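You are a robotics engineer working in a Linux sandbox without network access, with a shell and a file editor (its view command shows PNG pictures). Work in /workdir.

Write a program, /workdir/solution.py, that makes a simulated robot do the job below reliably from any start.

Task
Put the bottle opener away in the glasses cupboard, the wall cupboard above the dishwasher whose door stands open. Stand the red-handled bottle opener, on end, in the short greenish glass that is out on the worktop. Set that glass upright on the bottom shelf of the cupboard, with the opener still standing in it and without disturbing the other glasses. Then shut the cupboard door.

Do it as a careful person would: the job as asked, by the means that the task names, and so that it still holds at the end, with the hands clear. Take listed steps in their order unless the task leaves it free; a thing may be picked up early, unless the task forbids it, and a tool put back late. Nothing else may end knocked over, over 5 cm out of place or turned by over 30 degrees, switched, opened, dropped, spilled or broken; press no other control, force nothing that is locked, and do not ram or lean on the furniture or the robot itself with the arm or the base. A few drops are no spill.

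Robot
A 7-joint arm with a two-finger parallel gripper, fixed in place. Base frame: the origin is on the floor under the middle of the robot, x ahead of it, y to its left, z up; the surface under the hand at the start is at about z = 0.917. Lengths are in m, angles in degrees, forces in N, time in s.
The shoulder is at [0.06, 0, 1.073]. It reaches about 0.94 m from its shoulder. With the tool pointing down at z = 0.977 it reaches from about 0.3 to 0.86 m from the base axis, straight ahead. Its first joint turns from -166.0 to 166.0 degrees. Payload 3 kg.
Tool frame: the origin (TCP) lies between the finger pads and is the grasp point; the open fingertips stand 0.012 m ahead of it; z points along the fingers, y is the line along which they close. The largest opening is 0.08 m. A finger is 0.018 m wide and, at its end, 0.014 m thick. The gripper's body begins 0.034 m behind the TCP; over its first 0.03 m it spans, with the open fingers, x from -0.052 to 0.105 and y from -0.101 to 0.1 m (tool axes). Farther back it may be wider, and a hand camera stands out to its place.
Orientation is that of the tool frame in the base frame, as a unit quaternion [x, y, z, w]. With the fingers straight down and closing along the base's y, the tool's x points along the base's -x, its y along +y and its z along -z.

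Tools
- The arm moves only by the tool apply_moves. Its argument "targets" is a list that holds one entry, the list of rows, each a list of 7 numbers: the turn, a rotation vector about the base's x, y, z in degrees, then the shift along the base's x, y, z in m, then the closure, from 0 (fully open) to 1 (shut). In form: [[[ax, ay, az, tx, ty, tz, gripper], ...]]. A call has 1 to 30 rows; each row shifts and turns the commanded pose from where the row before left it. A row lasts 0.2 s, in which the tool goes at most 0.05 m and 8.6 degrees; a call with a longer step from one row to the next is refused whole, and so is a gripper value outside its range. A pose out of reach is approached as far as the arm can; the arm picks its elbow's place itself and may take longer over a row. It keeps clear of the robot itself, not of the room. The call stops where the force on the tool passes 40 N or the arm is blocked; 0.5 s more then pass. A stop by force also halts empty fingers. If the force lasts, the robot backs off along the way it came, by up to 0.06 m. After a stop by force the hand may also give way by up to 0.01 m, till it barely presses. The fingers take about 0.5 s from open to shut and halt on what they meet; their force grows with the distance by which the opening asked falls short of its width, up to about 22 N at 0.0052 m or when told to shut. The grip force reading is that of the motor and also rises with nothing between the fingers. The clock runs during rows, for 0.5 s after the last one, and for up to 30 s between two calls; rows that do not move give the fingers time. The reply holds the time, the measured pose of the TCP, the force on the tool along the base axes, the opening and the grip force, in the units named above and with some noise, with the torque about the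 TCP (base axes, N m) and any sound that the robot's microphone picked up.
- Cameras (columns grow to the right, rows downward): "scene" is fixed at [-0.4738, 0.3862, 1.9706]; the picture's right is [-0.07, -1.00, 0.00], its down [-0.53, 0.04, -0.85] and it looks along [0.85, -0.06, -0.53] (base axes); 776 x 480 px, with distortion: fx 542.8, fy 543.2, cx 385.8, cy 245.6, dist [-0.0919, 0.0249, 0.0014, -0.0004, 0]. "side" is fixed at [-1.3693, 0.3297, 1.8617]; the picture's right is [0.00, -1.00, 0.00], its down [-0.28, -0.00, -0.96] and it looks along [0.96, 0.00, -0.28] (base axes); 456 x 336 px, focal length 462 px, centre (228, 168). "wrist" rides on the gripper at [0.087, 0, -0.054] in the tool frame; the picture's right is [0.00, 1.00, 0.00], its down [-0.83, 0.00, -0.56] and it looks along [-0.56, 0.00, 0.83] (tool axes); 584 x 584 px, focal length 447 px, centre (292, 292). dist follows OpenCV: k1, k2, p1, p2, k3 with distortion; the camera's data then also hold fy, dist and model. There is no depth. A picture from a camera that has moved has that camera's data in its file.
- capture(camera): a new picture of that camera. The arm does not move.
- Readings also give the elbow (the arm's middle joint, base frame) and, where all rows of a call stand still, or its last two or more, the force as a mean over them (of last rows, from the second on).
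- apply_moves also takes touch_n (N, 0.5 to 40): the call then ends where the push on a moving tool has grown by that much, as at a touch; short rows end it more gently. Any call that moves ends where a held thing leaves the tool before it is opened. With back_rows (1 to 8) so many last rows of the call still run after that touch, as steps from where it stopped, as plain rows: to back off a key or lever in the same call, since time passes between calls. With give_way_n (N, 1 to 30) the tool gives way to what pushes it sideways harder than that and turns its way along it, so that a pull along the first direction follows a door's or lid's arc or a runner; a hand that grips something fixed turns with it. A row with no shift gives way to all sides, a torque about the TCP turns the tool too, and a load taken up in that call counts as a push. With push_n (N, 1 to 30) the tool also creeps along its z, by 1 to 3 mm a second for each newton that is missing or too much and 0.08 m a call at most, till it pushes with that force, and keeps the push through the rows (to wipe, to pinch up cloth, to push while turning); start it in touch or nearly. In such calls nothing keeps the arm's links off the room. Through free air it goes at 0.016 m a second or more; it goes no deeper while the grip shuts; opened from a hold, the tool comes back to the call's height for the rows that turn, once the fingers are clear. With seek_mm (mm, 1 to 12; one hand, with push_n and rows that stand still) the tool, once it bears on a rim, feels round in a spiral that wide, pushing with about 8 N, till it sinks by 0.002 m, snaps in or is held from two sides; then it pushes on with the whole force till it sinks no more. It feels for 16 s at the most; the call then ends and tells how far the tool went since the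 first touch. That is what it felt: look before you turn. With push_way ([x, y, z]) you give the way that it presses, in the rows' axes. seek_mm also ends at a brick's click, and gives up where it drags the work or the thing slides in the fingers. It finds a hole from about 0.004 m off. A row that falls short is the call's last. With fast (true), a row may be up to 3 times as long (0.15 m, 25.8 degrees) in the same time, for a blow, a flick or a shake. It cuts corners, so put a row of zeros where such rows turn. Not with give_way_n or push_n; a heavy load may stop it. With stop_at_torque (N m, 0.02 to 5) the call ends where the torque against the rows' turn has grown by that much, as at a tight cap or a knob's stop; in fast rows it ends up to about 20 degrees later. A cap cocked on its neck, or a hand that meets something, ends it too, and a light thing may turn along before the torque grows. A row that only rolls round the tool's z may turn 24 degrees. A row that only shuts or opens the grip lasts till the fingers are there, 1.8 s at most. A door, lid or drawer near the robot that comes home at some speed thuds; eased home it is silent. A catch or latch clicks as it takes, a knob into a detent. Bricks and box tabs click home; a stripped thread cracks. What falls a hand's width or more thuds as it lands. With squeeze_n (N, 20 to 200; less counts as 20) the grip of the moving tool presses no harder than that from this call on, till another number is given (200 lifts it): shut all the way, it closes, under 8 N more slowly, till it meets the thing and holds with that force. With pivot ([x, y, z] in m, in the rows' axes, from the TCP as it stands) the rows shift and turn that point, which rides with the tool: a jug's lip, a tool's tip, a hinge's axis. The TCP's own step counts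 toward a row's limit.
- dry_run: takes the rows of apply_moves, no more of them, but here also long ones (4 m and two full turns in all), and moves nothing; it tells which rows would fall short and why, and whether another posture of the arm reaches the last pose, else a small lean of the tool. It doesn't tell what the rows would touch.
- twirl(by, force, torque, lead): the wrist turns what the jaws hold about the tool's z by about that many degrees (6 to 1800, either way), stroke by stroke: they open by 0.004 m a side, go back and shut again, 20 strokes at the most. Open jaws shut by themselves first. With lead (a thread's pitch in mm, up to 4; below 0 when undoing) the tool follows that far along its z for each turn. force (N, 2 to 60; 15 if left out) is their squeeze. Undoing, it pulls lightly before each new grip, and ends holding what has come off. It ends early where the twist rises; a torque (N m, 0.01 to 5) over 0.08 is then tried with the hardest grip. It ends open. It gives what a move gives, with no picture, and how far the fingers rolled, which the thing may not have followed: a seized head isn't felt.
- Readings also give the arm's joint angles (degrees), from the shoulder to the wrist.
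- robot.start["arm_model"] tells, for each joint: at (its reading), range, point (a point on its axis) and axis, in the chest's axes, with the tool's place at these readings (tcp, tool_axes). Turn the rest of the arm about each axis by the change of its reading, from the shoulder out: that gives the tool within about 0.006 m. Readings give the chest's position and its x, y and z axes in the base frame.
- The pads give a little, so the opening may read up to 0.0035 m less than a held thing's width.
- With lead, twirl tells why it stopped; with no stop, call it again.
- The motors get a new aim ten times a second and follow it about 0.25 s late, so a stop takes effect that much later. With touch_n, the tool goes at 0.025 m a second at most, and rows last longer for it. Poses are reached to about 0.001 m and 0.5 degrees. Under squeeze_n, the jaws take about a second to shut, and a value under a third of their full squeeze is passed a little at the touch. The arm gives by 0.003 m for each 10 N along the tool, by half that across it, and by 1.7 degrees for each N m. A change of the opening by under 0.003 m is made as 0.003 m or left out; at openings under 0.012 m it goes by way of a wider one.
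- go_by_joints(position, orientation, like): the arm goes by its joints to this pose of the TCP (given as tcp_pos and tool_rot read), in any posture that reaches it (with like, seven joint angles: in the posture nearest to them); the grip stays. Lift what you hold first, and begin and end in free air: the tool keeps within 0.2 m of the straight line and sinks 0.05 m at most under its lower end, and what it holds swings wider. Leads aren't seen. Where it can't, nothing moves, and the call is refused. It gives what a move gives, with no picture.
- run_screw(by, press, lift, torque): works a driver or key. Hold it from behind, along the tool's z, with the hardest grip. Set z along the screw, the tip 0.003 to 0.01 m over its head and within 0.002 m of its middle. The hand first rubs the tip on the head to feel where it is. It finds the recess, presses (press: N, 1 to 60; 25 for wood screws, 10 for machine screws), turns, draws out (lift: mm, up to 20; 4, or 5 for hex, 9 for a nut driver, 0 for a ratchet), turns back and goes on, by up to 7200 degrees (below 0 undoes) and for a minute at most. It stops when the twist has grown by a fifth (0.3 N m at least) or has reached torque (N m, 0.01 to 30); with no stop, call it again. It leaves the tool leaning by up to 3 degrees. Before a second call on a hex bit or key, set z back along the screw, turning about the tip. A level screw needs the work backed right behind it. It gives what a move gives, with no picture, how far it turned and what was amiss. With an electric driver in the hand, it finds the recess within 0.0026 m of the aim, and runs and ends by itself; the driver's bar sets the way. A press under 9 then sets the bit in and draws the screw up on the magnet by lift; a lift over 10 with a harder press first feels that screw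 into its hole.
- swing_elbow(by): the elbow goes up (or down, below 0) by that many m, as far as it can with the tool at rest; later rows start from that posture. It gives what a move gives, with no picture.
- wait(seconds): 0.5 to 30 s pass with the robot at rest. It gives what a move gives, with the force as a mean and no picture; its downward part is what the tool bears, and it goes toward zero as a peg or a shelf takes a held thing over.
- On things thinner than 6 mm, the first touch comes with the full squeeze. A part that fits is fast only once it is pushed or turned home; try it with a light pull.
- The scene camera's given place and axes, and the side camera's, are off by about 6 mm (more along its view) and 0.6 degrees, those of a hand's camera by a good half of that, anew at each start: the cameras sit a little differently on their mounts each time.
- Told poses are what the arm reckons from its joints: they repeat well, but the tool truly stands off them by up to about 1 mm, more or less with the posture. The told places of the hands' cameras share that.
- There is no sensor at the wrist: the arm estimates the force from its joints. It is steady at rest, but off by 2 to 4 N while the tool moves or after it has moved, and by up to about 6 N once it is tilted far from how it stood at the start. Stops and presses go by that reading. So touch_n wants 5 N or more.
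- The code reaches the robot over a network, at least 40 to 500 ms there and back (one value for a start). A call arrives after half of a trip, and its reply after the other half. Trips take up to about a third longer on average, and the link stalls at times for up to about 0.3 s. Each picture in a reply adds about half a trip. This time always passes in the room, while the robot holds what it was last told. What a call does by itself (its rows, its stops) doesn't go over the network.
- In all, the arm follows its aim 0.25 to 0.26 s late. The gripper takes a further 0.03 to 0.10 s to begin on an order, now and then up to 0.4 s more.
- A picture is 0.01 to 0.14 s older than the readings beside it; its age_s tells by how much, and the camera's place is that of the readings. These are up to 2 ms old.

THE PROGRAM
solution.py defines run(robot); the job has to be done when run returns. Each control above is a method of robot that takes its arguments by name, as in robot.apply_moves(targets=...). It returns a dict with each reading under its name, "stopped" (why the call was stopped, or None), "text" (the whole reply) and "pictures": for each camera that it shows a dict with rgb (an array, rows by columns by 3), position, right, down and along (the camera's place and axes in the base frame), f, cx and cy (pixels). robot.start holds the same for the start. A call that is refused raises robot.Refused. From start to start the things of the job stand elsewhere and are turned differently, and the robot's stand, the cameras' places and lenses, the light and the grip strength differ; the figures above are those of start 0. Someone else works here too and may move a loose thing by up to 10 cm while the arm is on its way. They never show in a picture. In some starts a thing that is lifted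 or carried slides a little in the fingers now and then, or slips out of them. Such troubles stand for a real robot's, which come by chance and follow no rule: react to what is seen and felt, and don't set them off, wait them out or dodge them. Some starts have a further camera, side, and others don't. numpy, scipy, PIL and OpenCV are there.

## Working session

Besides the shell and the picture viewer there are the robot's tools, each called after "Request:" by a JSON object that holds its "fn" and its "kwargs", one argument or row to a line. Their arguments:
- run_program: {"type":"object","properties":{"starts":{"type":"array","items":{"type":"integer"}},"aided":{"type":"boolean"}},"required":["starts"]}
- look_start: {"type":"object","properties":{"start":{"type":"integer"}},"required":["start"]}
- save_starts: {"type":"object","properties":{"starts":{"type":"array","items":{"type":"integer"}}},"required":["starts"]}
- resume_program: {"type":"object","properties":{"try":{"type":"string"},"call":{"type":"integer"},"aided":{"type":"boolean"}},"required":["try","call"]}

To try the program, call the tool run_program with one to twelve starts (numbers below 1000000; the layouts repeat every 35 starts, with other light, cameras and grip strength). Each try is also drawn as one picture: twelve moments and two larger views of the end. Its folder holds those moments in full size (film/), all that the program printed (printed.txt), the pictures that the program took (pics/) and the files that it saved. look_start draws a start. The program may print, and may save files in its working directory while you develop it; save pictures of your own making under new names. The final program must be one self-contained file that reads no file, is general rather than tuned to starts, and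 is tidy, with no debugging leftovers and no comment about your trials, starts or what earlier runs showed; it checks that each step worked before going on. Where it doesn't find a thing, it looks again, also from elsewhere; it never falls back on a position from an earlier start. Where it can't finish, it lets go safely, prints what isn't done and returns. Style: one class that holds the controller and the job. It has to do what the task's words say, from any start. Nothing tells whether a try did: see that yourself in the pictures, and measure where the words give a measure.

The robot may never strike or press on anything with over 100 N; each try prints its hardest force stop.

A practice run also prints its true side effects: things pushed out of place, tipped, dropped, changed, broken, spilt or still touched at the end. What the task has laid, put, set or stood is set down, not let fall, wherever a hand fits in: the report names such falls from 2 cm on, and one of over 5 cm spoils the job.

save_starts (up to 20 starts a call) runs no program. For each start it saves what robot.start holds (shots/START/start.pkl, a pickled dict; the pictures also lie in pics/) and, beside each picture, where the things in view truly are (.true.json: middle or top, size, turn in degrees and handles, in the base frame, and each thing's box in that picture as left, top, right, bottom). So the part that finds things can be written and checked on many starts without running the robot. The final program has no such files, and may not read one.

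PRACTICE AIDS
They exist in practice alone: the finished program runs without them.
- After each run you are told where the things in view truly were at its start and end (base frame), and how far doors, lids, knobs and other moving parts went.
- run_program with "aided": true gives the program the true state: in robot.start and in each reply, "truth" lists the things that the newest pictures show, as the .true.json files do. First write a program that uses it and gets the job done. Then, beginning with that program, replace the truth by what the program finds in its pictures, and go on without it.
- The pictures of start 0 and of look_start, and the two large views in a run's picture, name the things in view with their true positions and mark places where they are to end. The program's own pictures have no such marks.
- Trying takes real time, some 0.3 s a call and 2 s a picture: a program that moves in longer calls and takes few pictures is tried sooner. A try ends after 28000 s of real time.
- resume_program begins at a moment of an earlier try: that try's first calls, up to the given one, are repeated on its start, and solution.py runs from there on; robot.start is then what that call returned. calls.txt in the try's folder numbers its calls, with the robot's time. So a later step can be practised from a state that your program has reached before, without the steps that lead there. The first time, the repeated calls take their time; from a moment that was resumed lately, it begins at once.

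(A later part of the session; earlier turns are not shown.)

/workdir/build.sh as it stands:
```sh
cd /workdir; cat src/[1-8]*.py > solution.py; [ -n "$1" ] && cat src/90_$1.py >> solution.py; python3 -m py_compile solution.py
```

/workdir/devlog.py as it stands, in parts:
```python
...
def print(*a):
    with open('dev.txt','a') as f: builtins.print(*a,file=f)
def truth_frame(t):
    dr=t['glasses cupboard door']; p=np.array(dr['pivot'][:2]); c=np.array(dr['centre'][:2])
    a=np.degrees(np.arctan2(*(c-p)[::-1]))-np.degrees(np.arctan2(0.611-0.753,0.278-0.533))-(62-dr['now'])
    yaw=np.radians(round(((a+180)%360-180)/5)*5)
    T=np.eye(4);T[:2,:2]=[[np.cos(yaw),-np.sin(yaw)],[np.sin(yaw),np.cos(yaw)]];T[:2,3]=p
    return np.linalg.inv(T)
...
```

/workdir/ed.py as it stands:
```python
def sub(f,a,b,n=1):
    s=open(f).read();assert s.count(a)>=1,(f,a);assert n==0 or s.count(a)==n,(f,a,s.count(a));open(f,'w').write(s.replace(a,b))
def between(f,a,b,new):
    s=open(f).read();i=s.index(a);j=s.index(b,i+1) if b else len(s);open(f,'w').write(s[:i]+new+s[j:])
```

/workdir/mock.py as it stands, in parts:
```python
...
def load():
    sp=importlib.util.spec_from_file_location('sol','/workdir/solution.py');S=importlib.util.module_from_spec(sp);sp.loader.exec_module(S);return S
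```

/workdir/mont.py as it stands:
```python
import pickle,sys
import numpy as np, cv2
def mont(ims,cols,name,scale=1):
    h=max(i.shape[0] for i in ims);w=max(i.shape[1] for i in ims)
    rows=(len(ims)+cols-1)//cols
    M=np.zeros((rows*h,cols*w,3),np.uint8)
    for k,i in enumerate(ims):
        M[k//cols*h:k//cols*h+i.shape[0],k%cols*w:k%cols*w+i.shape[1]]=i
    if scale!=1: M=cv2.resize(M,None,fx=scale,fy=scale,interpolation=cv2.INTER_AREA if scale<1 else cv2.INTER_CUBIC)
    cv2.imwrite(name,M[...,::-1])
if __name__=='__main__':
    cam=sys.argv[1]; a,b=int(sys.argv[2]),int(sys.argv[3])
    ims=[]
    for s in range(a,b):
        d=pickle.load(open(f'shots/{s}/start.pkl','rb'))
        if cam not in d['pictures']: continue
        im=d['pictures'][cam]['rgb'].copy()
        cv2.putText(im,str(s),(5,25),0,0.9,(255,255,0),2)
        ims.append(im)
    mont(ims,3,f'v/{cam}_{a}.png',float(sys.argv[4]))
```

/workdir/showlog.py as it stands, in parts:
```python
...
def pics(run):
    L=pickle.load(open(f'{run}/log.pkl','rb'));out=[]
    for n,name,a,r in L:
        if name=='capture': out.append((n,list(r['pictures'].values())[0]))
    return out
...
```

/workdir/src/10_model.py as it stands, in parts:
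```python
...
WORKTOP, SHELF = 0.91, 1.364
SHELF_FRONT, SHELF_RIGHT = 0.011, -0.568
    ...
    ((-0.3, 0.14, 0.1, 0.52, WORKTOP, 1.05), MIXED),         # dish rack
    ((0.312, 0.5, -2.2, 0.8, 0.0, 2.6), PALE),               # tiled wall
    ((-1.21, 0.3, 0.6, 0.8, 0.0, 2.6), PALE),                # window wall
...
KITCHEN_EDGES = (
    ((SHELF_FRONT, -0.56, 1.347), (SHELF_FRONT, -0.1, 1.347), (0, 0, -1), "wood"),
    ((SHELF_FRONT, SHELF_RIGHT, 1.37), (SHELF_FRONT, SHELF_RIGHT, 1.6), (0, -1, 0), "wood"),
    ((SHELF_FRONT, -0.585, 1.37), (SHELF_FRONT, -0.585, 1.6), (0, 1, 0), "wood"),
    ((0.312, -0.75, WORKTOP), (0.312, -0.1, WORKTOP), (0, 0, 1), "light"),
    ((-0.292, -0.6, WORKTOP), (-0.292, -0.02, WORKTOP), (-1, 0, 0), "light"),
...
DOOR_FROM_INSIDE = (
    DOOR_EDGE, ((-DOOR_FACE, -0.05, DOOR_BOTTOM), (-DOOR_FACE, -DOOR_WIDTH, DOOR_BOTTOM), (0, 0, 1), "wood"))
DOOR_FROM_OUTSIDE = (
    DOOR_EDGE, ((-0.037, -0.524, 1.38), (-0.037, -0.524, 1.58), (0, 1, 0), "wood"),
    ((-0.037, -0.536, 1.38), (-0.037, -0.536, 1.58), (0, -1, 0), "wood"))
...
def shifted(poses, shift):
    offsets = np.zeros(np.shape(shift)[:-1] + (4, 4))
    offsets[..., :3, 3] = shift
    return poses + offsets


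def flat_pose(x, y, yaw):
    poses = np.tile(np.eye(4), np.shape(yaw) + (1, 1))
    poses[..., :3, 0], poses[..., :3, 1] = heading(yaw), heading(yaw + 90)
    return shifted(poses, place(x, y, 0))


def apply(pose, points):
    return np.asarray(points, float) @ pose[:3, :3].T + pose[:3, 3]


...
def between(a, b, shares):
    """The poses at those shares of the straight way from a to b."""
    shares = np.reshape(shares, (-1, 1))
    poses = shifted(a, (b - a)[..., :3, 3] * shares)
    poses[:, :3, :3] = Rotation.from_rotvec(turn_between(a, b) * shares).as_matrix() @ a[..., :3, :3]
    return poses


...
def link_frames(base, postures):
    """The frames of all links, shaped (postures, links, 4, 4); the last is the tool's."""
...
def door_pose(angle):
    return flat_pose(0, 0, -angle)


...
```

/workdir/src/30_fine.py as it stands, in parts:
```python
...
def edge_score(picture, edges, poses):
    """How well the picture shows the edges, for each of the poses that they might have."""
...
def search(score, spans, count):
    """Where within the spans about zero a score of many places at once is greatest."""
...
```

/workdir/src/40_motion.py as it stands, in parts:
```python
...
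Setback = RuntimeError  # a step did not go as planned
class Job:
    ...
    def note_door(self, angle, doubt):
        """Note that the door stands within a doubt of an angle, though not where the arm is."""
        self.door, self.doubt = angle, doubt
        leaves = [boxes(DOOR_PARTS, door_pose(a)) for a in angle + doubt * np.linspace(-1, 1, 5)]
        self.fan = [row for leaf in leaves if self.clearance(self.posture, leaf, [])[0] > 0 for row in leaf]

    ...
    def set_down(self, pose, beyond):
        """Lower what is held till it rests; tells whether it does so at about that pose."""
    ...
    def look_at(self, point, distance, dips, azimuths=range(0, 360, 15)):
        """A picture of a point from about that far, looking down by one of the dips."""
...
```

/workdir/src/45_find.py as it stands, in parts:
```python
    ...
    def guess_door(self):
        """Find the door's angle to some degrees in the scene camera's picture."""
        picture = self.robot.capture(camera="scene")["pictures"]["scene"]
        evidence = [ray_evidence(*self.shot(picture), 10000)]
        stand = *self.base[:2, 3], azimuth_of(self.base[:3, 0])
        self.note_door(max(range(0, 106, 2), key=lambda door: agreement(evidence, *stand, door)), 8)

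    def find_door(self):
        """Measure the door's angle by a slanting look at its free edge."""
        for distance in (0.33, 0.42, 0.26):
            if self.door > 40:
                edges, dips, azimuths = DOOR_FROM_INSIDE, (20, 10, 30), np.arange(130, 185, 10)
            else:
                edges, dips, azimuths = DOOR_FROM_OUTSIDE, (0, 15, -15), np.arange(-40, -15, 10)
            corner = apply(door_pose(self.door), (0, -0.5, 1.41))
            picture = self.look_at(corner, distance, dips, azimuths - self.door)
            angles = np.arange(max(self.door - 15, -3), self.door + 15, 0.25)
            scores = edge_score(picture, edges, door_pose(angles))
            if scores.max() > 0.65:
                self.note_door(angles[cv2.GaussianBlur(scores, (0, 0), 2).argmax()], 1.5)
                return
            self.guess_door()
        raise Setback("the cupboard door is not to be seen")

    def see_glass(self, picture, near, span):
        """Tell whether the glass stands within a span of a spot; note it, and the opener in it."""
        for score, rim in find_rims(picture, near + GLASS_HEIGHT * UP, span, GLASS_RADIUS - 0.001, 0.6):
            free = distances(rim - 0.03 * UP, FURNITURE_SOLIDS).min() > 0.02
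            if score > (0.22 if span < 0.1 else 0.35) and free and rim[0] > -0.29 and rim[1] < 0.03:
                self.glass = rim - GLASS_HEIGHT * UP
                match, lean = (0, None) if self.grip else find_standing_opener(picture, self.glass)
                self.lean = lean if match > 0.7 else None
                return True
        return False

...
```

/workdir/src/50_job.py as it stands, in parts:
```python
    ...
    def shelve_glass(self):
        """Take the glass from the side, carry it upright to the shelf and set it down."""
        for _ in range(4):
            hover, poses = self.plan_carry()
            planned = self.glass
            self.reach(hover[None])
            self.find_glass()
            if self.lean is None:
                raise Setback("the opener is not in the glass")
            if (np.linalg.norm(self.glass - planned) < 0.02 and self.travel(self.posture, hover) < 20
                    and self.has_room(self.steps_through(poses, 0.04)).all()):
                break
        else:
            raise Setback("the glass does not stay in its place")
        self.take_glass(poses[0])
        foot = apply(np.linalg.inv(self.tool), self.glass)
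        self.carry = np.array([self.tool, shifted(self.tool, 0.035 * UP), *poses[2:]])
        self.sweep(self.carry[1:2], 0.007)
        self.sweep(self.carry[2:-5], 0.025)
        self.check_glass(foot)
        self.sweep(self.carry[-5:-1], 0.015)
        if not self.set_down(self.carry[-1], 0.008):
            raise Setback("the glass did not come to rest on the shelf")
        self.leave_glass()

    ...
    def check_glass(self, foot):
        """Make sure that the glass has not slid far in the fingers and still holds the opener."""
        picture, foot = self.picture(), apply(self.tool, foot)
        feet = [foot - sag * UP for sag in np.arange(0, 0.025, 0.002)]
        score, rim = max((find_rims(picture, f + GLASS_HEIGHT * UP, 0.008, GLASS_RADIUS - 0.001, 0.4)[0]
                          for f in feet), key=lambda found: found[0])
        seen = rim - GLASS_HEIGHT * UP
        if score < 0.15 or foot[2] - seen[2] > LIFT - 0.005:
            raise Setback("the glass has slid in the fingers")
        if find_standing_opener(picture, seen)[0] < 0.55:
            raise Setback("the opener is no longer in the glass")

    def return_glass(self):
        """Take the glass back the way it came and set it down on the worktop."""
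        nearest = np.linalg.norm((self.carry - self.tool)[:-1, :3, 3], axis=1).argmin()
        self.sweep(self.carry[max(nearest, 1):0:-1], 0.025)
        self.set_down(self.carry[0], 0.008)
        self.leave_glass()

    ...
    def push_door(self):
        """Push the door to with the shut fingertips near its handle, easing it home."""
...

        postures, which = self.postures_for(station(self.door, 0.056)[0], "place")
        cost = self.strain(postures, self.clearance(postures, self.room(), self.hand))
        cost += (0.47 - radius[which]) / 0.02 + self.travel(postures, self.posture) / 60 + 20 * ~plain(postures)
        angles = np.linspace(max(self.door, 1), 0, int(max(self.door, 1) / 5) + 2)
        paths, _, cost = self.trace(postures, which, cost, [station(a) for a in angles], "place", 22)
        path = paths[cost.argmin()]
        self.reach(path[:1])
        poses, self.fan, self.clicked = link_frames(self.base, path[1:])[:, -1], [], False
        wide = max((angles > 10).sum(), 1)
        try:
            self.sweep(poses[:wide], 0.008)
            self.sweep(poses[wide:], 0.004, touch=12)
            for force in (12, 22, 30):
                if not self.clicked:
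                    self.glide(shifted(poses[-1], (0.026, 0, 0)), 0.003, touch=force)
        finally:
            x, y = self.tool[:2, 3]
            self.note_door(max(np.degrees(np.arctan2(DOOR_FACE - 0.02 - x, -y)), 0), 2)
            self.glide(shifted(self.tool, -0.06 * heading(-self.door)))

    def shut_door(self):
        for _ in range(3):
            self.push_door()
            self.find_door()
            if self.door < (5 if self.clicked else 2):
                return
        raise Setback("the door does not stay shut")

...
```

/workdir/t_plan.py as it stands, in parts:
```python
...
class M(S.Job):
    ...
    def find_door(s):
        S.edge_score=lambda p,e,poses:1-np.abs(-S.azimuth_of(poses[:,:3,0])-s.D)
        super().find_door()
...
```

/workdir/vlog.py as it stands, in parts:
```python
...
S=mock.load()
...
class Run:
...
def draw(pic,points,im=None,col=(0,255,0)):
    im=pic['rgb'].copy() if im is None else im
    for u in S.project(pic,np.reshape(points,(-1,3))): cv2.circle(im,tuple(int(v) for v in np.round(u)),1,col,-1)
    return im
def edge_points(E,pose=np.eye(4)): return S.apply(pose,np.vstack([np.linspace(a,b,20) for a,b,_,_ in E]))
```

View /workdir/runs/015_start13/film.png

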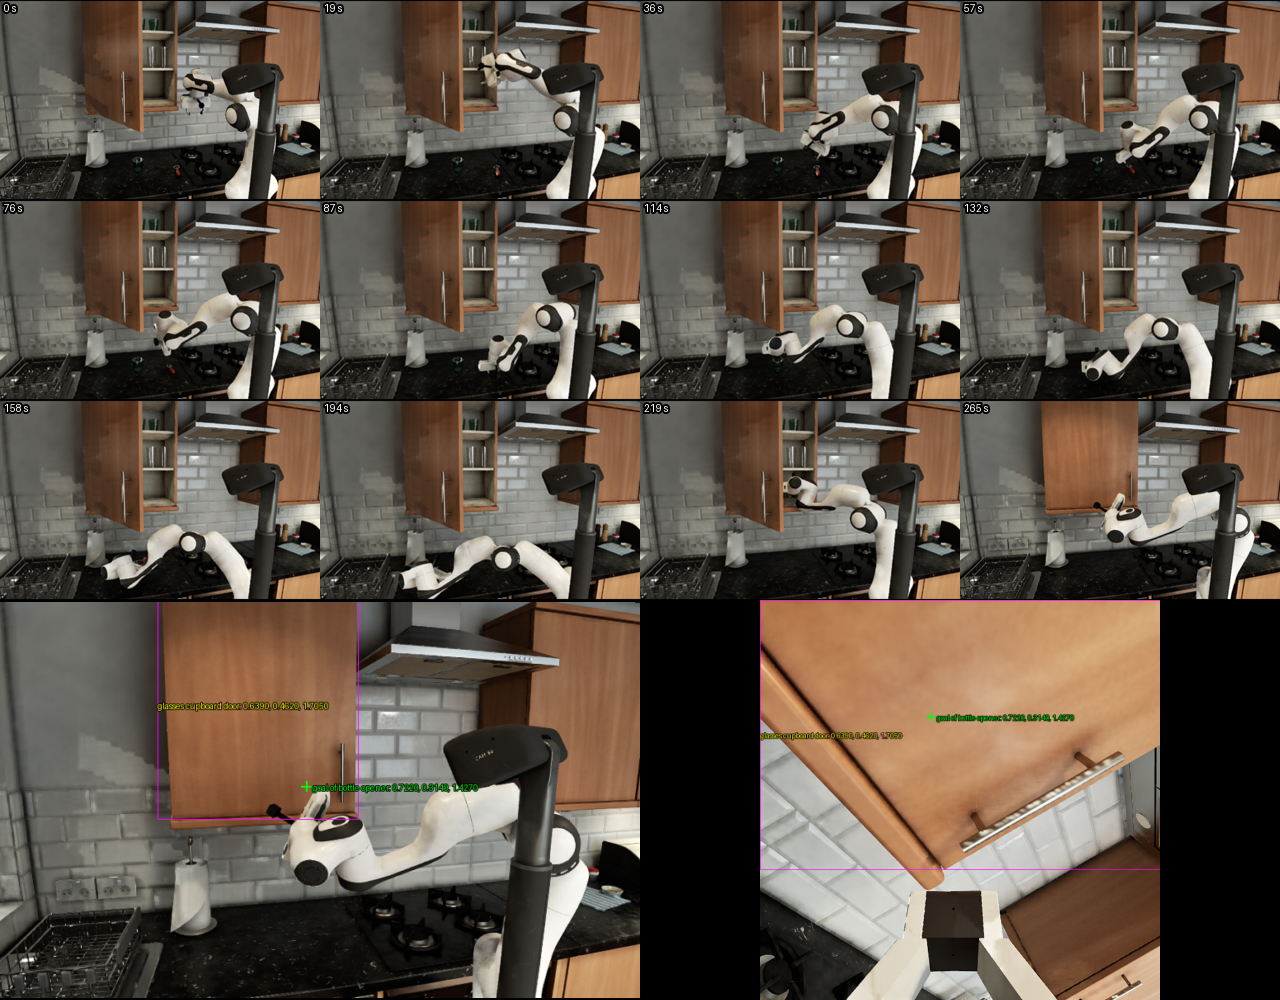

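```bash
cd /workdir && cat vlog.py showlog.py; grep -H "survey (" runs/01[235]*/dev.txt runs/01[235]*/printed.txt 2>/dev/null | sed 's/np\.float[0-9]*(\([^)]*\))/\1/g; s/array(\(\[[^]]*\]\))/\1/g' | cut -c1-150;  grep -H "roughly (" runs/01[235]*/dev.txt | sed 's/np\.float[0-9]*(\([^)]*\))/\1/g; s/array(\(\[[^]]*\]\))/\1/g' | cut -c1-150
```

```text
"""pictures of a logged run, in the true kitchen frame with calibrated mount"""
import sys;sys.path.insert(0,'/workdir')
import mock,numpy as np,pickle,devlog,cv2,glob
from scipy.spatial.transform import Rotation
from mont import mont
np.set_printoptions(precision=4,suppress=True,linewidth=200)
S=mock.load()
def tool(d):
    T=S.shifted(np.eye(4),d['tcp_pos']);T[:3,:3]=Rotation.from_quat(d['tool_rot']).as_matrix();return T
class Run:
    def __init__(s,run):
        if not isinstance(run,str) or run.isdigit(): run=glob.glob('/workdir/runs/%03d_*'%int(run))[0]
        s.name=run;L=pickle.load(open(run+'/log.pkl','rb'));d=L[0][3];p=d['pictures']['wrist']
        cam=np.linalg.inv(tool(d))@S.camera_pose(p);p=S.seen_from(cam,p)
        off,s.cal=S.search(lambda *v:S.edge_score(p,S.PAD_EDGES,S.shifted(np.eye(4),S.place(*v))),(.014,)*3,23)
        s.cam=S.shifted(cam,-off);s.off=off;th={};s.pics={};s.truth={};s.tool={};s.state={};s.tags={};s.tumblers=[]
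        for n,name,a,r in L:
            for x in r.get('truth') or []:
                if x['name']=='green glass' and x['centre'][2]>1.7: continue
                th[x['name']]=x
                if x['name']=='water glass' and not any(np.linalg.norm(np.subtract(x['centre'],t))<.02 for t in s.tumblers): s.tumblers.append(x['centre'])
            if n==0: s.base=devlog.truth_frame(th)
            if 'tcp_pos' in r: d=r
            if 'wrist' in r['pictures']:
                s.tool[n]=s.base@tool(d);s.pics[n]=S.seen_from(s.tool[n]@s.cam,r['pictures']['wrist']);s.truth[n]=dict(th);s.state[n]=d;s.tags[n]=r.get('tag')
        s.tumblers=S.apply(s.base,s.tumblers)
    def glass(s,n): return S.apply(s.base,s.truth[n]['green glass']['centre'])
    def opener(s,n):
        t=s.truth[n]['bottle opener'];c=S.apply(s.base,t['centre']);h=S.apply(s.base,t['handles'][0]);w=S.unit(c-h);return c-w*.048,w
    def tagged(s,t): return [n for n in s.pics if s.tags[n]==t]
def draw(pic,points,im=None,col=(0,255,0)):
    im=pic['rgb'].copy() if im is None else im
    for u in S.project(pic,np.reshape(points,(-1,3))): cv2.circle(im,tuple(int(v) for v in np.round(u)),1,col,-1)
    return im
def edge_points(E,pose=np.eye(4)): return S.apply(pose,np.vstack([np.linspace(a,b,20) for a,b,_,_ in E]))
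import pickle,sys,cv2,numpy as np
from mont import mont
def pics(run):
    L=pickle.load(open(f'{run}/log.pkl','rb'));out=[]
    for n,name,a,r in L:
        if name=='capture': out.append((n,list(r['pictures'].values())[0]))
    return out
if __name__=='__main__':
    run=sys.argv[1];sel=[int(x) for x in sys.argv[4:]]
    ims=[]
    for n,p in pics(run):
        if sel and n not in sel: continue
        im=p['rgb'].copy();cv2.putText(im,str(n),(5,30),0,1,(255,255,0),2);ims.append(im)
    mont(ims,int(sys.argv[2]),'v/log.png',float(sys.argv[3]))
runs/013_start10/dev.txt:< 11 survey ('err at shelf', [-2. ,  0.6], 'yaw', -0.01, 'door', 61.0)
runs/013_start11/dev.txt:< 11 survey ('err at shelf', [-4.3,  0.2], 'yaw', -1.0, 'door', 96.0)
runs/013_start12/dev.txt:< 12 survey ('err at shelf', [-2.8, -0.2], 'yaw', -0.33, 'door', 60.25)
runs/013_start13/dev.txt:< 10 survey ('err at shelf', [ 1.9, -0.2], 'yaw', -1.15, 'door', 59.5)
runs/013_start14/dev.txt:< 11 survey ('err at shelf', [-1.4,  2.3], 'yaw', 0.53, 'door', 60.5)
runs/013_start15/dev.txt:< 12 survey ('err at shelf', [-0.9,  0.9], 'yaw', 0.04, 'door', 60.0)
runs/013_start2/dev.txt:< 12 survey ('err at shelf', [-4.7,  2. ], 'yaw', -0.19, 'door', 60.75)
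runs/013_start3/dev.txt:< 12 survey ('err at shelf', [-2.8, -1.4], 'yaw', 0.63, 'door', 61.75)
runs/013_start34/dev.txt:< 11 survey ('err at shelf', [-3. ,  2.2], 'yaw', 0.1, 'door', 60.5)
runs/013_start4/dev.txt:< 12 survey ('err at shelf', [-2.2,  0. ], 'yaw', -0.87, 'door', 59.75)
runs/013_start5/dev.txt:< 12 survey ('err at shelf', [-3.3,  2.7], 'yaw', -0.13, 'door', 60.5)
runs/013_start8/dev.txt:< 13 survey ('err at shelf', [-2.8,  2.6], 'yaw', 1.0, 'door', 62.0)
runs/015_start13/dev.txt:< 10 survey ('err at shelf', [0.1, 0.2], 'yaw', -1.47, 'door', 62.25)
runs/015_start17/dev.txt:< 14 survey ('err at shelf', [ 2.4, -1.9], 'yaw', 1.42, 'door', 59.5)
runs/015_start3/dev.txt:< 14 survey ('err at shelf', [-2.8, -2.2], 'yaw', 0.48, 'door', 61.75)
runs/012_start0/printed.txt:< 12 survey ('err at shelf', [-3.2,  2.9], 'yaw', -0.36, 'door', 60.5)
runs/012_start1/printed.txt:< 12 survey ('err at shelf', [2. , 4.1], 'yaw', -0.42, 'door', 60.25)
runs/012_start26/printed.txt:< 12 survey ('err at shelf', [-0. , -0.4], 'yaw', 0.97, 'door', 60.5)
runs/012_start6/printed.txt:< 18 survey ('err at shelf', [-7.6,  2.1], 'yaw', -0.77, 'door', 62.5)
runs/013_start10/dev.txt:< 0 find_kitchen_roughly ('err at shelf', [-16.9,  -7.5], 'yaw', 0.0, 'door', 62.25)
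runs/013_start11/dev.txt:< 0 find_kitchen_roughly ('err at shelf', [-10. ,  -7.2], 'yaw', -0.75, 'door', 63.5)
runs/013_start12/dev.txt:< 0 find_kitchen_roughly ('err at shelf', [-12. ,  -5.5], 'yaw', 0.12, 'door', 63.75)
runs/013_start13/dev.txt:< 0 find_kitchen_roughly ('err at shelf', [-12.,  -2.], 'yaw', 0.0, 'door', 60.75)
runs/013_start14/dev.txt:< 0 find_kitchen_roughly ('err at shelf', [-7.3, -2.1], 'yaw', 0.0, 'door', 64.25)
runs/013_start15/dev.txt:< 0 find_kitchen_roughly ('err at shelf', [-16.5, -12.4], 'yaw', -1.37, 'door', 62.25)
runs/013_start2/dev.txt:< 0 find_kitchen_roughly ('err at shelf', [ 3.9, -9.5], 'yaw', -0.25, 'door', 62.25)
runs/013_start3/dev.txt:< 0 find_kitchen_roughly ('err at shelf', [-6.4,  2.1], 'yaw', -0.75, 'door', 61.5)
runs/013_start34/dev.txt:< 0 find_kitchen_roughly ('err at shelf', [-15. , -16.3], 'yaw', -1.25, 'door', 62.75)
runs/013_start4/dev.txt:< 0 find_kitchen_roughly ('err at shelf', [-7.9,  0.5], 'yaw', -1.13, 'door', 62.25)
runs/013_start5/dev.txt:< 0 find_kitchen_roughly ('err at shelf', [-9.7, -8. ], 'yaw', -0.62, 'door', 60.75)
runs/013_start8/dev.txt:< 0 find_kitchen_roughly ('err at shelf', [-14.1, -25.4], 'yaw', -0.75, 'door', 62.25)
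runs/015_start13/dev.txt:< 0 find_kitchen_roughly ('err at shelf', [-12.,  -2.], 'yaw', 0.0, 'door', 60.75)
runs/015_start17/dev.txt:< 0 find_kitchen_roughly ('err at shelf', [-8. , -6.3], 'yaw', 0.5, 'door', 62.0)
runs/015_start3/dev.txt:< 0 find_kitchen_roughly ('err at shelf', [-6.4,  2.1], 'yaw', -0.75, 'door', 61.5)
```

```bash
cd /workdir && export OMP_NUM_THREADS=1 OPENBLAS_NUM_THREADS=1 && ./build.sh && cat > t_yaw.py <<'E'
from vlog import *
ims=[]
for r in ['runs/015_start13','runs/015_start17','runs/013_start8','runs/013_start11']:
    R=Run(r);ns=[n for n in R.pics if R.tags[n]=='look_at/survey'][:2]
    print(r,ns,R.off)
    for n in ns:
        p=R.pics[n];ims.append(draw(p,edge_points(S.KITCHEN_EDGES)))
        for i,e in enumerate(S.KITCHEN_EDGES):
            side=np.array(e[2],float)
            if i==3: side=np.array([1.,0,0])
            mid=np.mean(e[:2],0)
            d=np.arange(-.03,.03,.0005);sc=S.edge_score(p,[e],S.shifted(np.eye(4),d[:,None]*side))
            if sc.max()>.25: print('   ',n,'edge',i,'best off %.1f score %.2f at0 %.2f'%(d[sc.argmax()]*1000,sc.max(),sc[60]))
mont(ims,4,'v/log.png',.66)
E
python3 t_yaw.py
```

```text
runs/015_start13 [2, 4] [ 0.0021 -0.0025 -0.0013]
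    2 edge 0 best off 0.5 score 0.87 at0 0.85
    2 edge 1 best off 0.5 score 0.55 at0 0.51
    2 edge 2 best off -1.5 score 0.63 at0 0.45
    2 edge 3 best off -7.0 score 0.93 at0 0.80
    4 edge 3 best off -9.0 score 0.61 at0 0.42
runs/015_start17 [3, 5] [-0.0027  0.0011  0.0041]
    3 edge 0 best off -1.0 score 0.80 at0 0.76
    3 edge 1 best off -1.5 score 0.56 at0 0.32
    3 edge 2 best off 0.0 score 0.66 at0 0.66
    3 edge 3 best off -6.0 score 0.99 at0 0.87
    5 edge 3 best off -7.5 score 0.77 at0 0.53
runs/013_start8 [2, 5] [-0.0032  0.0011 -0.0008]
    2 edge 0 best off -4.5 score 0.81 at0 0.32
    2 edge 1 best off 1.5 score 0.44 at0 0.26
    2 edge 2 best off -2.5 score 0.50 at0 0.21
    2 edge 3 best off -3.0 score 0.98 at0 0.95
    5 edge 3 best off 1.5 score 0.39 at0 0.36
runs/013_start11 [2, 5] [ 0.0038 -0.0015 -0.0064]
    2 edge 0 best off -3.0 score 0.74 at0 0.47
    2 edge 2 best off -1.0 score 0.49 at0 0.37
    2 edge 3 best off 2.0 score 0.93 at0 0.89
    5 edge 3 best off -1.0 score 0.35 at0 0.34
```

View /workdir/v/log.png

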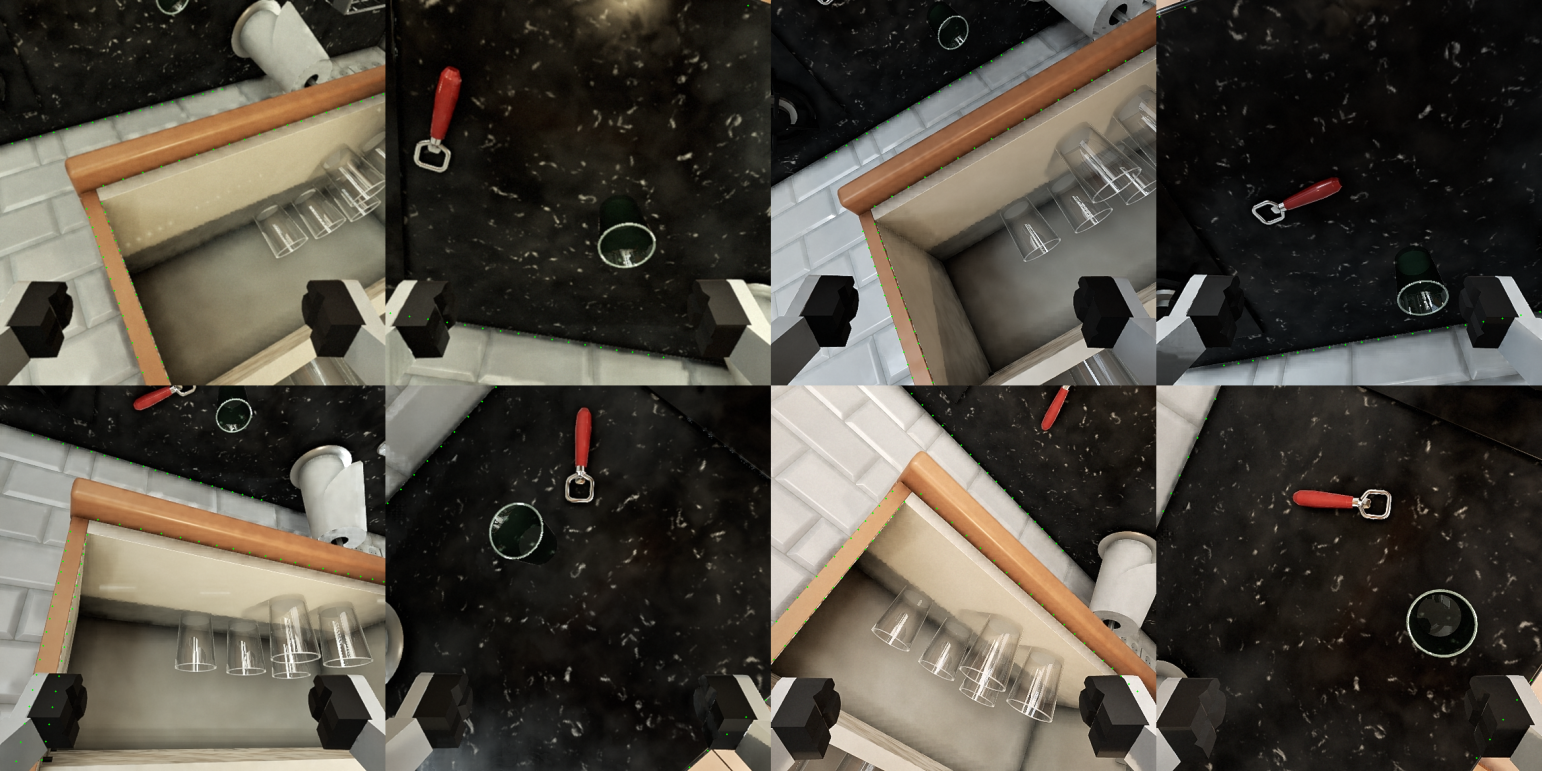

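```bash
cd /workdir && export OMP_NUM_THREADS=1 OPENBLAS_NUM_THREADS=1 && cat > t_yaw.py <<'E'
from vlog import *
import os
if not os.path.exists('/tmp/surv.pkl'):
    D=[]
    for r in sorted(glob.glob('runs/01[235]_*')):
        R=Run(r);ns=[n for n in R.pics if R.tags[n]=='look_at/survey'][:2]
        if len(ns)<2: ns=sorted(R.pics)[1:3]
        D.append((r,[R.pics[n] for n in ns]))
    pickle.dump(D,open('/tmp/surv.pkl','wb'))
D=pickle.load(open('/tmp/surv.pkl','rb'))
def errors(x,y,yaw): return S.flat_pose(x,y-.45,yaw)@S.flat_pose(0,.45,0)
for r,P in D:
    out=[]
    for p in P:
        for i in (0,3,4):
            e=S.KITCHEN_EDGES[i]
            v,sc=S.search(lambda x,yaw:S.edge_score(p,[e],errors(x,0*x,yaw)),(.02,3),21)
            if sc>.3: out.append('e%d x%5.1f yaw%5.2f s%.2f'%(i,v[0]*1000,v[1],sc))
    print(r[5:].ljust(12),' | '.join(out))
E
python3 t_yaw.py
```

```text
012_start0   e0 x  3.7 yaw 0.37 s0.94 | e3 x -1.0 yaw 0.23 s0.90 | e3 x -0.5 yaw 0.67 s0.69
012_start1   e0 x -0.5 yaw 0.65 s0.80 | e3 x-10.3 yaw 0.67 s0.80 | e3 x -3.3 yaw-0.48 s0.37
012_start26  e0 x  2.5 yaw-0.34 s0.81 | e3 x -5.7 yaw-0.31 s1.00 | e3 x -4.0 yaw-0.94 s0.50
012_start6   e0 x  7.5 yaw 0.64 s0.86 | e3 x  6.8 yaw 0.45 s0.99 | e3 x  1.5 yaw 0.55 s0.42
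013_start10  e0 x  4.0 yaw 0.41 s0.84 | e3 x -1.5 yaw 0.07 s0.95 | e3 x -5.2 yaw 1.43 s0.43
013_start11  e0 x  5.3 yaw 0.79 s0.84 | e3 x  2.6 yaw 1.38 s0.99 | e3 x -1.0 yaw 0.58 s0.35
013_start12  e0 x  4.5 yaw 0.63 s0.81 | e3 x -0.5 yaw 0.56 s0.99 | e3 x -4.7 yaw 0.57 s0.43
013_start13  e0 x -0.7 yaw 0.90 s0.89 | e3 x -8.0 yaw 1.31 s0.98 | e3 x -6.8 yaw 0.97 s0.61
013_start14  e0 x  4.3 yaw-0.15 s0.84 | e3 x -1.0 yaw-0.18 s0.99 | e3 x -2.0 yaw-0.19 s0.35
013_start15  e0 x  2.0 yaw 0.30 s0.84 | e3 x -6.8 yaw 0.23 s0.99 | e3 x -1.7 yaw-0.37 s0.39
013_start2   e0 x  6.0 yaw 0.00 s0.94 | e3 x  4.2 yaw 0.75 s0.97 | e3 x -2.0 yaw-0.04 s0.35
013_start3   e0 x  4.2 yaw-0.61 s0.73 | e3 x  0.3 yaw-0.03 s0.99 | e3 x  1.0 yaw-1.43 s0.37
013_start34  e0 x  4.3 yaw 0.13 s0.95 | e3 x -0.7 yaw 0.11 s0.95 | e3 x  0.5 yaw 0.11 s0.40
013_start4   e0 x  2.7 yaw 0.52 s0.94 | e3 x -1.4 yaw 1.05 s0.99 | e3 x -3.5 yaw-0.03 s0.39
013_start5   e0 x  4.5 yaw-0.08 s0.76 | e3 x  0.5 yaw-0.04 s1.00 | e3 x  1.7 yaw 0.36 s0.35
013_start8   e0 x  4.8 yaw-0.75 s0.89 | e3 x -3.3 yaw-0.67 s1.00 | e3 x  0.7 yaw-0.49 s0.39
015_start13  e0 x  0.0 yaw 0.37 s0.92 | e3 x -5.8 yaw 1.50 s0.96 | e3 x -6.3 yaw 1.01 s0.61
015_start17  e0 x  0.7 yaw-0.42 s0.81 | e3 x -6.5 yaw-0.26 s0.99 | e3 x -6.5 yaw-1.27 s0.84
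015_start3   e0 x  3.0 yaw-0.53 s0.76 | e3 x -0.7 yaw 0.00 s0.99 | e3 x  5.4 yaw-0.28 s0.35
```

```bash
cd /workdir && export OMP_NUM_THREADS=1 OPENBLAS_NUM_THREADS=1 && cat > t_yaw2.py <<'E'
from vlog import *
D=pickle.load(open('/tmp/surv.pkl','rb'))
def errors(x,y,yaw): return S.flat_pose(x,y-.45,yaw)@S.flat_pose(0,.45,0)
for z0,wx in ((1.347,.312),(1.349,.312),(1.349,.308),(1.348,.309)):
    E=list(S.KITCHEN_EDGES);E[0]=((.011,-.56,z0),(.011,-.1,z0),(0,0,-1),'wood');E[3]=((wx,-.75,.91),(wx,-.1,.91),(0,0,1),'light')
    V=np.array([S.search(lambda *v:sum(S.edge_score(p,E,errors(*v)) for p in P),(.015,.015,3),15)[0] for r,P in D])*(1000,1000,1)
    print(z0,wx,V.mean(0),V.std(0),np.abs(V).max(0))
E
python3 t_yaw2.py; python3 - <<'E'
from vlog import *
ims=[]
for r in ['runs/015_start13','runs/015_start17','runs/015_start3']:
    R=Run(r)
    for n in R.pics:
        if R.tags[n] and 'find_door' in R.tags[n]:
            d=R.truth[n]['glasses cupboard door']['now'];E=S.DOOR_FROM_INSIDE if d>40 else S.DOOR_FROM_OUTSIDE
            p=R.pics[n];ims.append(draw(p,edge_points(E,S.door_pose(d))));a=np.arange(d-15,d+15,.25)
            sc=[S.edge_score(p,[e],S.door_pose(a)) for e in E];print(r,n,d,[(a[s.argmax()],round(s.max(),2)) for s in sc+[sum(sc)]])
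mont(ims,4,'v/log.png',.66)
E
```

```text
1.347 0.312 [ 1.9984 -1.045   0.1114] [2.4007 1.9483 0.7345] [7.5335 4.2857 1.5536]
1.349 0.312 [-0.2414 -1.0027  0.0599] [2.3773 2.072  0.624 ] [4.2857 5.0893 1.0781]
1.349 0.308 [ 1.3023 -1.0186  0.1699] [2.5602 1.8735 0.5544] [6.4286 3.9844 0.9576]
1.348 0.309 [ 1.5402 -1.0397  0.116 ] [2.3551 1.9123 0.5981] [6.4286 4.5871 0.9174]
runs/015_start13 7 62.0 [(np.float64(60.5), np.float32(0.54)), (np.float64(61.25), np.float32(0.77)), (np.float64(61.0), np.float32(1.22))]
runs/015_start13 119 -0.0 [(np.float64(-1.0), np.float32(0.81)), (np.float64(2.0), np.float32(0.8)), (np.float64(-0.25), np.float32(0.74)), (np.float64(-0.25), np.float32(1.56))]
runs/015_start17 8 62.0 [(np.float64(68.25), np.float32(0.68)), (np.float64(61.0), np.float32(0.65)), (np.float64(61.0), np.float32(1.26))]
runs/015_start17 11 62.0 [(np.float64(73.25), np.float32(0.84)), (np.float64(60.75), np.float32(0.67)), (np.float64(60.75), np.float32(1.46))]
runs/015_start17 75 -0.0 [(np.float64(-0.25), np.float32(0.85)), (np.float64(4.25), np.float32(0.86)), (np.float64(0.5), np.float32(0.75)), (np.float64(0.5), np.float32(1.58))]
runs/015_start3 8 62.0 [(np.float64(60.75), np.float32(0.71)), (np.float64(61.75), np.float32(0.6)), (np.float64(61.5), np.float32(1.23))]
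runs/015_start3 11 62.0 [(np.float64(58.5), np.float32(0.74)), (np.float64(61.75), np.float32(0.76)), (np.float64(61.5), np.float32(1.12))]
runs/015_start3 83 0.0 [(np.float64(-0.25), np.float32(0.6)), (np.float64(4.25), np.float32(0.63)), (np.float64(0.5), np.float32(0.55)), (np.float64(0.5), np.float32(1.13))]
```

View /workdir/v/log.png

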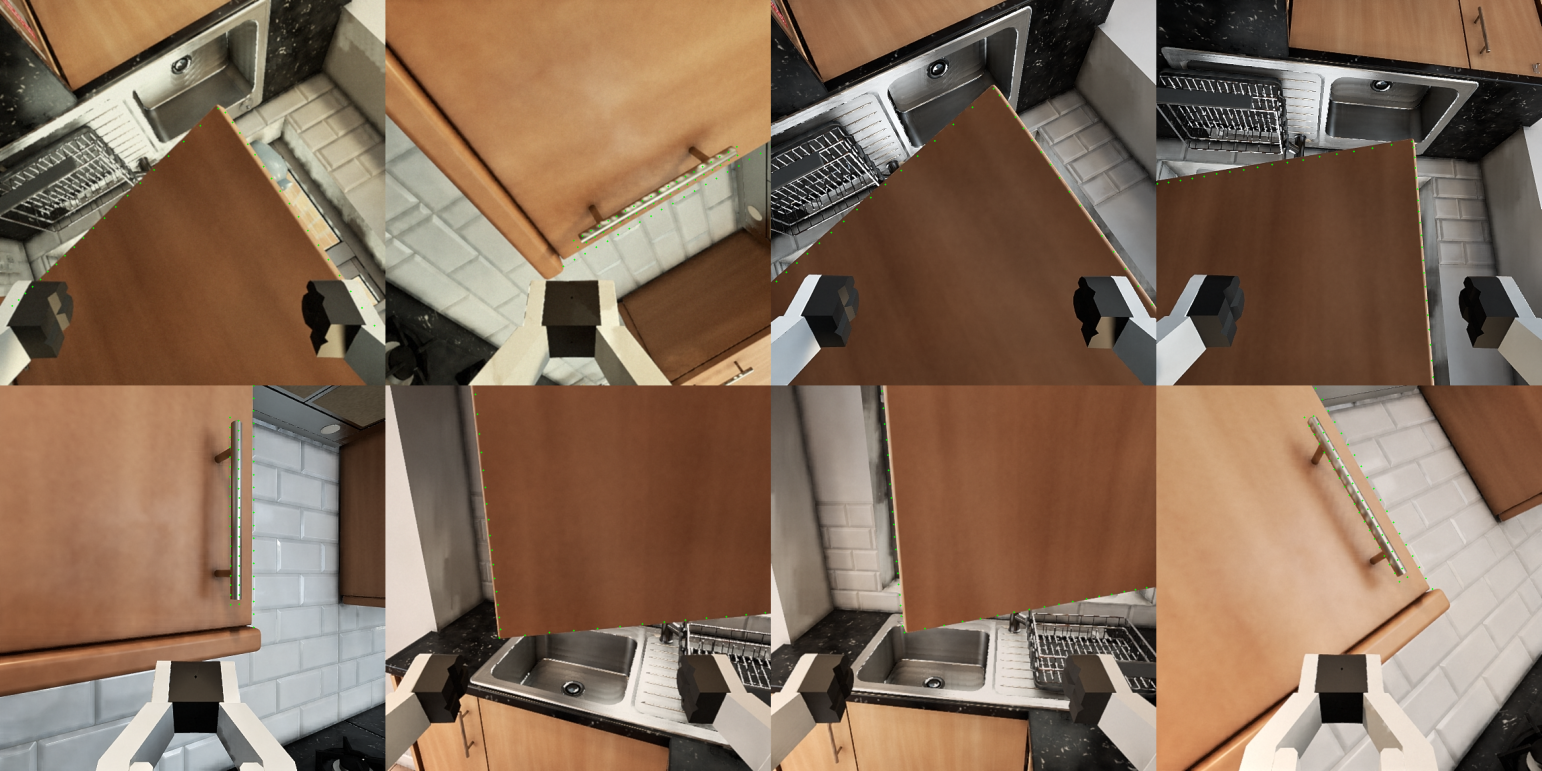

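```bash
cd /workdir && export OMP_NUM_THREADS=1 OPENBLAS_NUM_THREADS=1 && python3 - <<'E'
from ed import *
f='src/10_model.py'
sub(f,'((SHELF_FRONT, -0.56, 1.347), (SHELF_FRONT, -0.1, 1.347)','((SHELF_FRONT, -0.56, 1.349), (SHELF_FRONT, -0.1, 1.349)')
sub(f,'((0.312, -0.75, WORKTOP), (0.312, -0.1, WORKTOP)','((0.31, -0.75, WORKTOP), (0.31, -0.1, WORKTOP)')
sub(f,'((0.312, 0.5, -2.2','((0.31, 0.5, -2.2')
f='src/45_find.py'
between(f,'''    def find_door(self):''','''    def see_glass''','''    def find_door(self):
        """Measure the door's angle by a slanting look at its edges."""
        for distance in (0.33, 0.42, 0.26):
            if self.door > 40:
                edges, dips, azimuths, play = DOOR_FROM_INSIDE, (24, 34, 14), np.arange(130, 185, 10), 0.012
            else:
                edges, dips, azimuths, play = DOOR_FROM_OUTSIDE, (0, 15, -15), np.arange(-40, -15, 10), 0.002
            corner = apply(door_pose(self.door), (0, -0.5, 1.41))
            picture = self.look_at(corner, distance, dips, azimuths - self.door)
            angles = np.arange(max(self.door - 15, -3), self.door + 15, 0.25)
            scores = np.max([edge_score(picture, edges, door_pose(angles) @ flat_pose(0, slide, 0))
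                             for slide in np.linspace(-play, play, 13)], 0)
            if scores.max() > 0.8:
                self.note_door(angles[cv2.GaussianBlur(scores, (0, 0), 2).argmax()], 2)
                return
            self.guess_door()
        raise Setback("the cupboard door is not to be seen")

''')
f='src/50_job.py'
sub(f,'''        if not self.set_down(self.carry[-1], 0.008):''','''        if not self.set_down(self.carry[-1], 0.024):''')
sub(f,'''        self.set_down(self.carry[0], 0.008)''','''        self.set_down(self.carry[0], 0.024)''')
sub(f,'np.arange(0, 0.025, 0.002)','np.arange(-0.02, 0.025, 0.002)')
E
./build.sh; python3 - <<'E'
from vlog import *
def errors(x,y,yaw): return S.flat_pose(x,y-.45,yaw)@S.flat_pose(0,.45,0)
for r in ['runs/015_start13','runs/015_start17','runs/015_start3']:
    R=Run(r)
    for n in R.pics:
        if R.tags[n] and 'find_door' in R.tags[n]:
            d=R.truth[n]['glasses cupboard door']['now'];E,play=(S.DOOR_FROM_INSIDE,.012) if d>40 else (S.DOOR_FROM_OUTSIDE,.002)
            p=R.pics[n];a=np.arange(d-15,d+15,.25);out=[]
            for e in [(0,0,0),(0,0,1.2),(0,0,-1.2),(.004,.004,0),(-.004,-.004,0),(.004,-.004,0)]:
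                sc=np.array([S.edge_score(p,E,errors(*e)@S.door_pose(a)@S.flat_pose(0,s,0)) for s in np.linspace(-play,play,13)]);m=sc.max(0)
                out.append('%.1f/%.2f/%d'%(a[cv2.GaussianBlur(m,(0,0),2).argmax()],m.max(),np.linspace(-play,play,13)[sc.max(1).argmax()]*1000))
            print(r,n,d,out)
E
sed -n 1,60p t_moves.py
```

```text
runs/015_start13 7 62.0 ['61.2/1.32/2', '62.0/1.31/9', '60.8/1.30/-6', '61.0/1.33/-4', '61.5/1.29/8', '62.0/1.28/0']
runs/015_start13 119 -0.0 ['-0.2/1.61/-2', '-0.2/1.72/-1', '-0.5/1.51/-1', '0.5/1.51/-1', '-1.2/1.74/-1', '-0.2/1.64/-2']
runs/015_start17 8 62.0 ['61.0/1.26/0', '61.5/1.16/8', '60.5/1.31/-8', '60.8/1.23/-6', '61.2/1.27/4', '61.8/1.33/-2']
runs/015_start17 11 62.0 ['60.8/1.46/0', '61.2/1.38/8', '60.0/1.54/-8', '60.5/1.42/-6', '61.0/1.47/6', '61.5/1.54/-2']
runs/015_start17 75 -0.0 ['0.5/1.63/-1', '0.5/1.87/-2', '0.5/1.52/-1', '1.5/1.50/-2', '-0.5/1.91/-1', '0.5/1.73/-1']
runs/015_start3 8 62.0 ['61.8/1.23/0', '62.2/1.26/8', '61.0/1.29/-10', '61.5/1.28/-6', '62.0/1.30/4', '62.5/1.24/-4']
runs/015_start3 11 62.0 ['61.8/1.58/4', '62.0/1.53/12', '61.0/1.59/-4', '61.5/1.60/0', '62.0/1.61/9', '62.5/1.60/4']
runs/015_start3 83 0.0 ['0.5/1.18/-2', '0.8/1.33/-2', '0.5/1.10/-1', '1.8/1.08/-1', '-0.5/1.36/-1', '0.5/1.24/-1']
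"""things that move while not held, and slips"""
from vlog import *
import glob
np.set_printoptions(precision=3,suppress=True,linewidth=250)
for run in sorted(sum((glob.glob('runs/%s_*'%p) for p in sys.argv[1:]),[])):
    L=pickle.load(open(run+'/log.pkl','rb'))
    if not L[0][3].get('truth'): continue
    th={x['name']:x for x in L[0][3]['truth']};B=devlog.truth_frame(th);last={};prev=L[0][3];pt=None
    for n,name,a,r in L:
        if 'tcp_pos' not in r: continue
        tcp=S.apply(B,r['tcp_pos'])
        if r['stopped'] and 'left the tool' in r['stopped']: print(run[5:],n,'SLIP t',r['time'],'tcp',tcp,'from',pt,'w before',prev['width'],r['stopped'][:18],r.get('heard'))
        for x in r.get('truth') or []:
            if x['name'] not in('bottle opener','green glass') or x['centre'][2]>1.7: continue
            c=S.apply(B,x['centre']);o=last.get(x['name']);last[x['name']]=c
            held=lambda w:(.01<w<.03 if x['name']=='bottle opener' else False) or .05<w<.072 and r['finger_force']>5
            if o is not None and np.linalg.norm(c-o)>.008 and c[2]<1.2 and not held(r['width']) and not held(prev['width']):
                print(run[5:],n,'t',r['time'],x['name'],o,'->',c,'tcp',pt,tcp,'dist %.3f %.3f'%(np.linalg.norm(pt-o),np.linalg.norm(tcp-o)),'w',r['width'])
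        prev=r;pt=tcp
```

```bash
cd /workdir && export OMP_NUM_THREADS=1 OPENBLAS_NUM_THREADS=1 && python3 - <<'E'
from ed import *
f='src/50_job.py'
sub(f,'''        poses, self.fan, self.clicked = link_frames(self.base, path[1:])[:, -1], [], False
''','''        poses, self.fan = link_frames(self.base, path[1:])[:, -1], []
''')
sub(f,'''            self.push_door()
            self.find_door()
            if self.door < (5 if self.clicked else 2):
                return
''','''            if not self.clicked:
                self.push_door()
            self.find_door()
            if self.door < (5 if self.clicked else 2):
                return
            self.clicked = False
''')
E
./build.sh; sed -i 's/S.edge_score=lambda p,e,poses:1-np.abs/S.edge_score=lambda p,e,poses:1.5-np.abs/' t_plan.py; python3 t_plan.py 0; ./build.sh dev
```

```text
0 calls 52 jumps 17 path 1040 t 21 lean -10 pitch 33 | grasp -15 14 | at [ 0.092 -0.45 ] | ok
```

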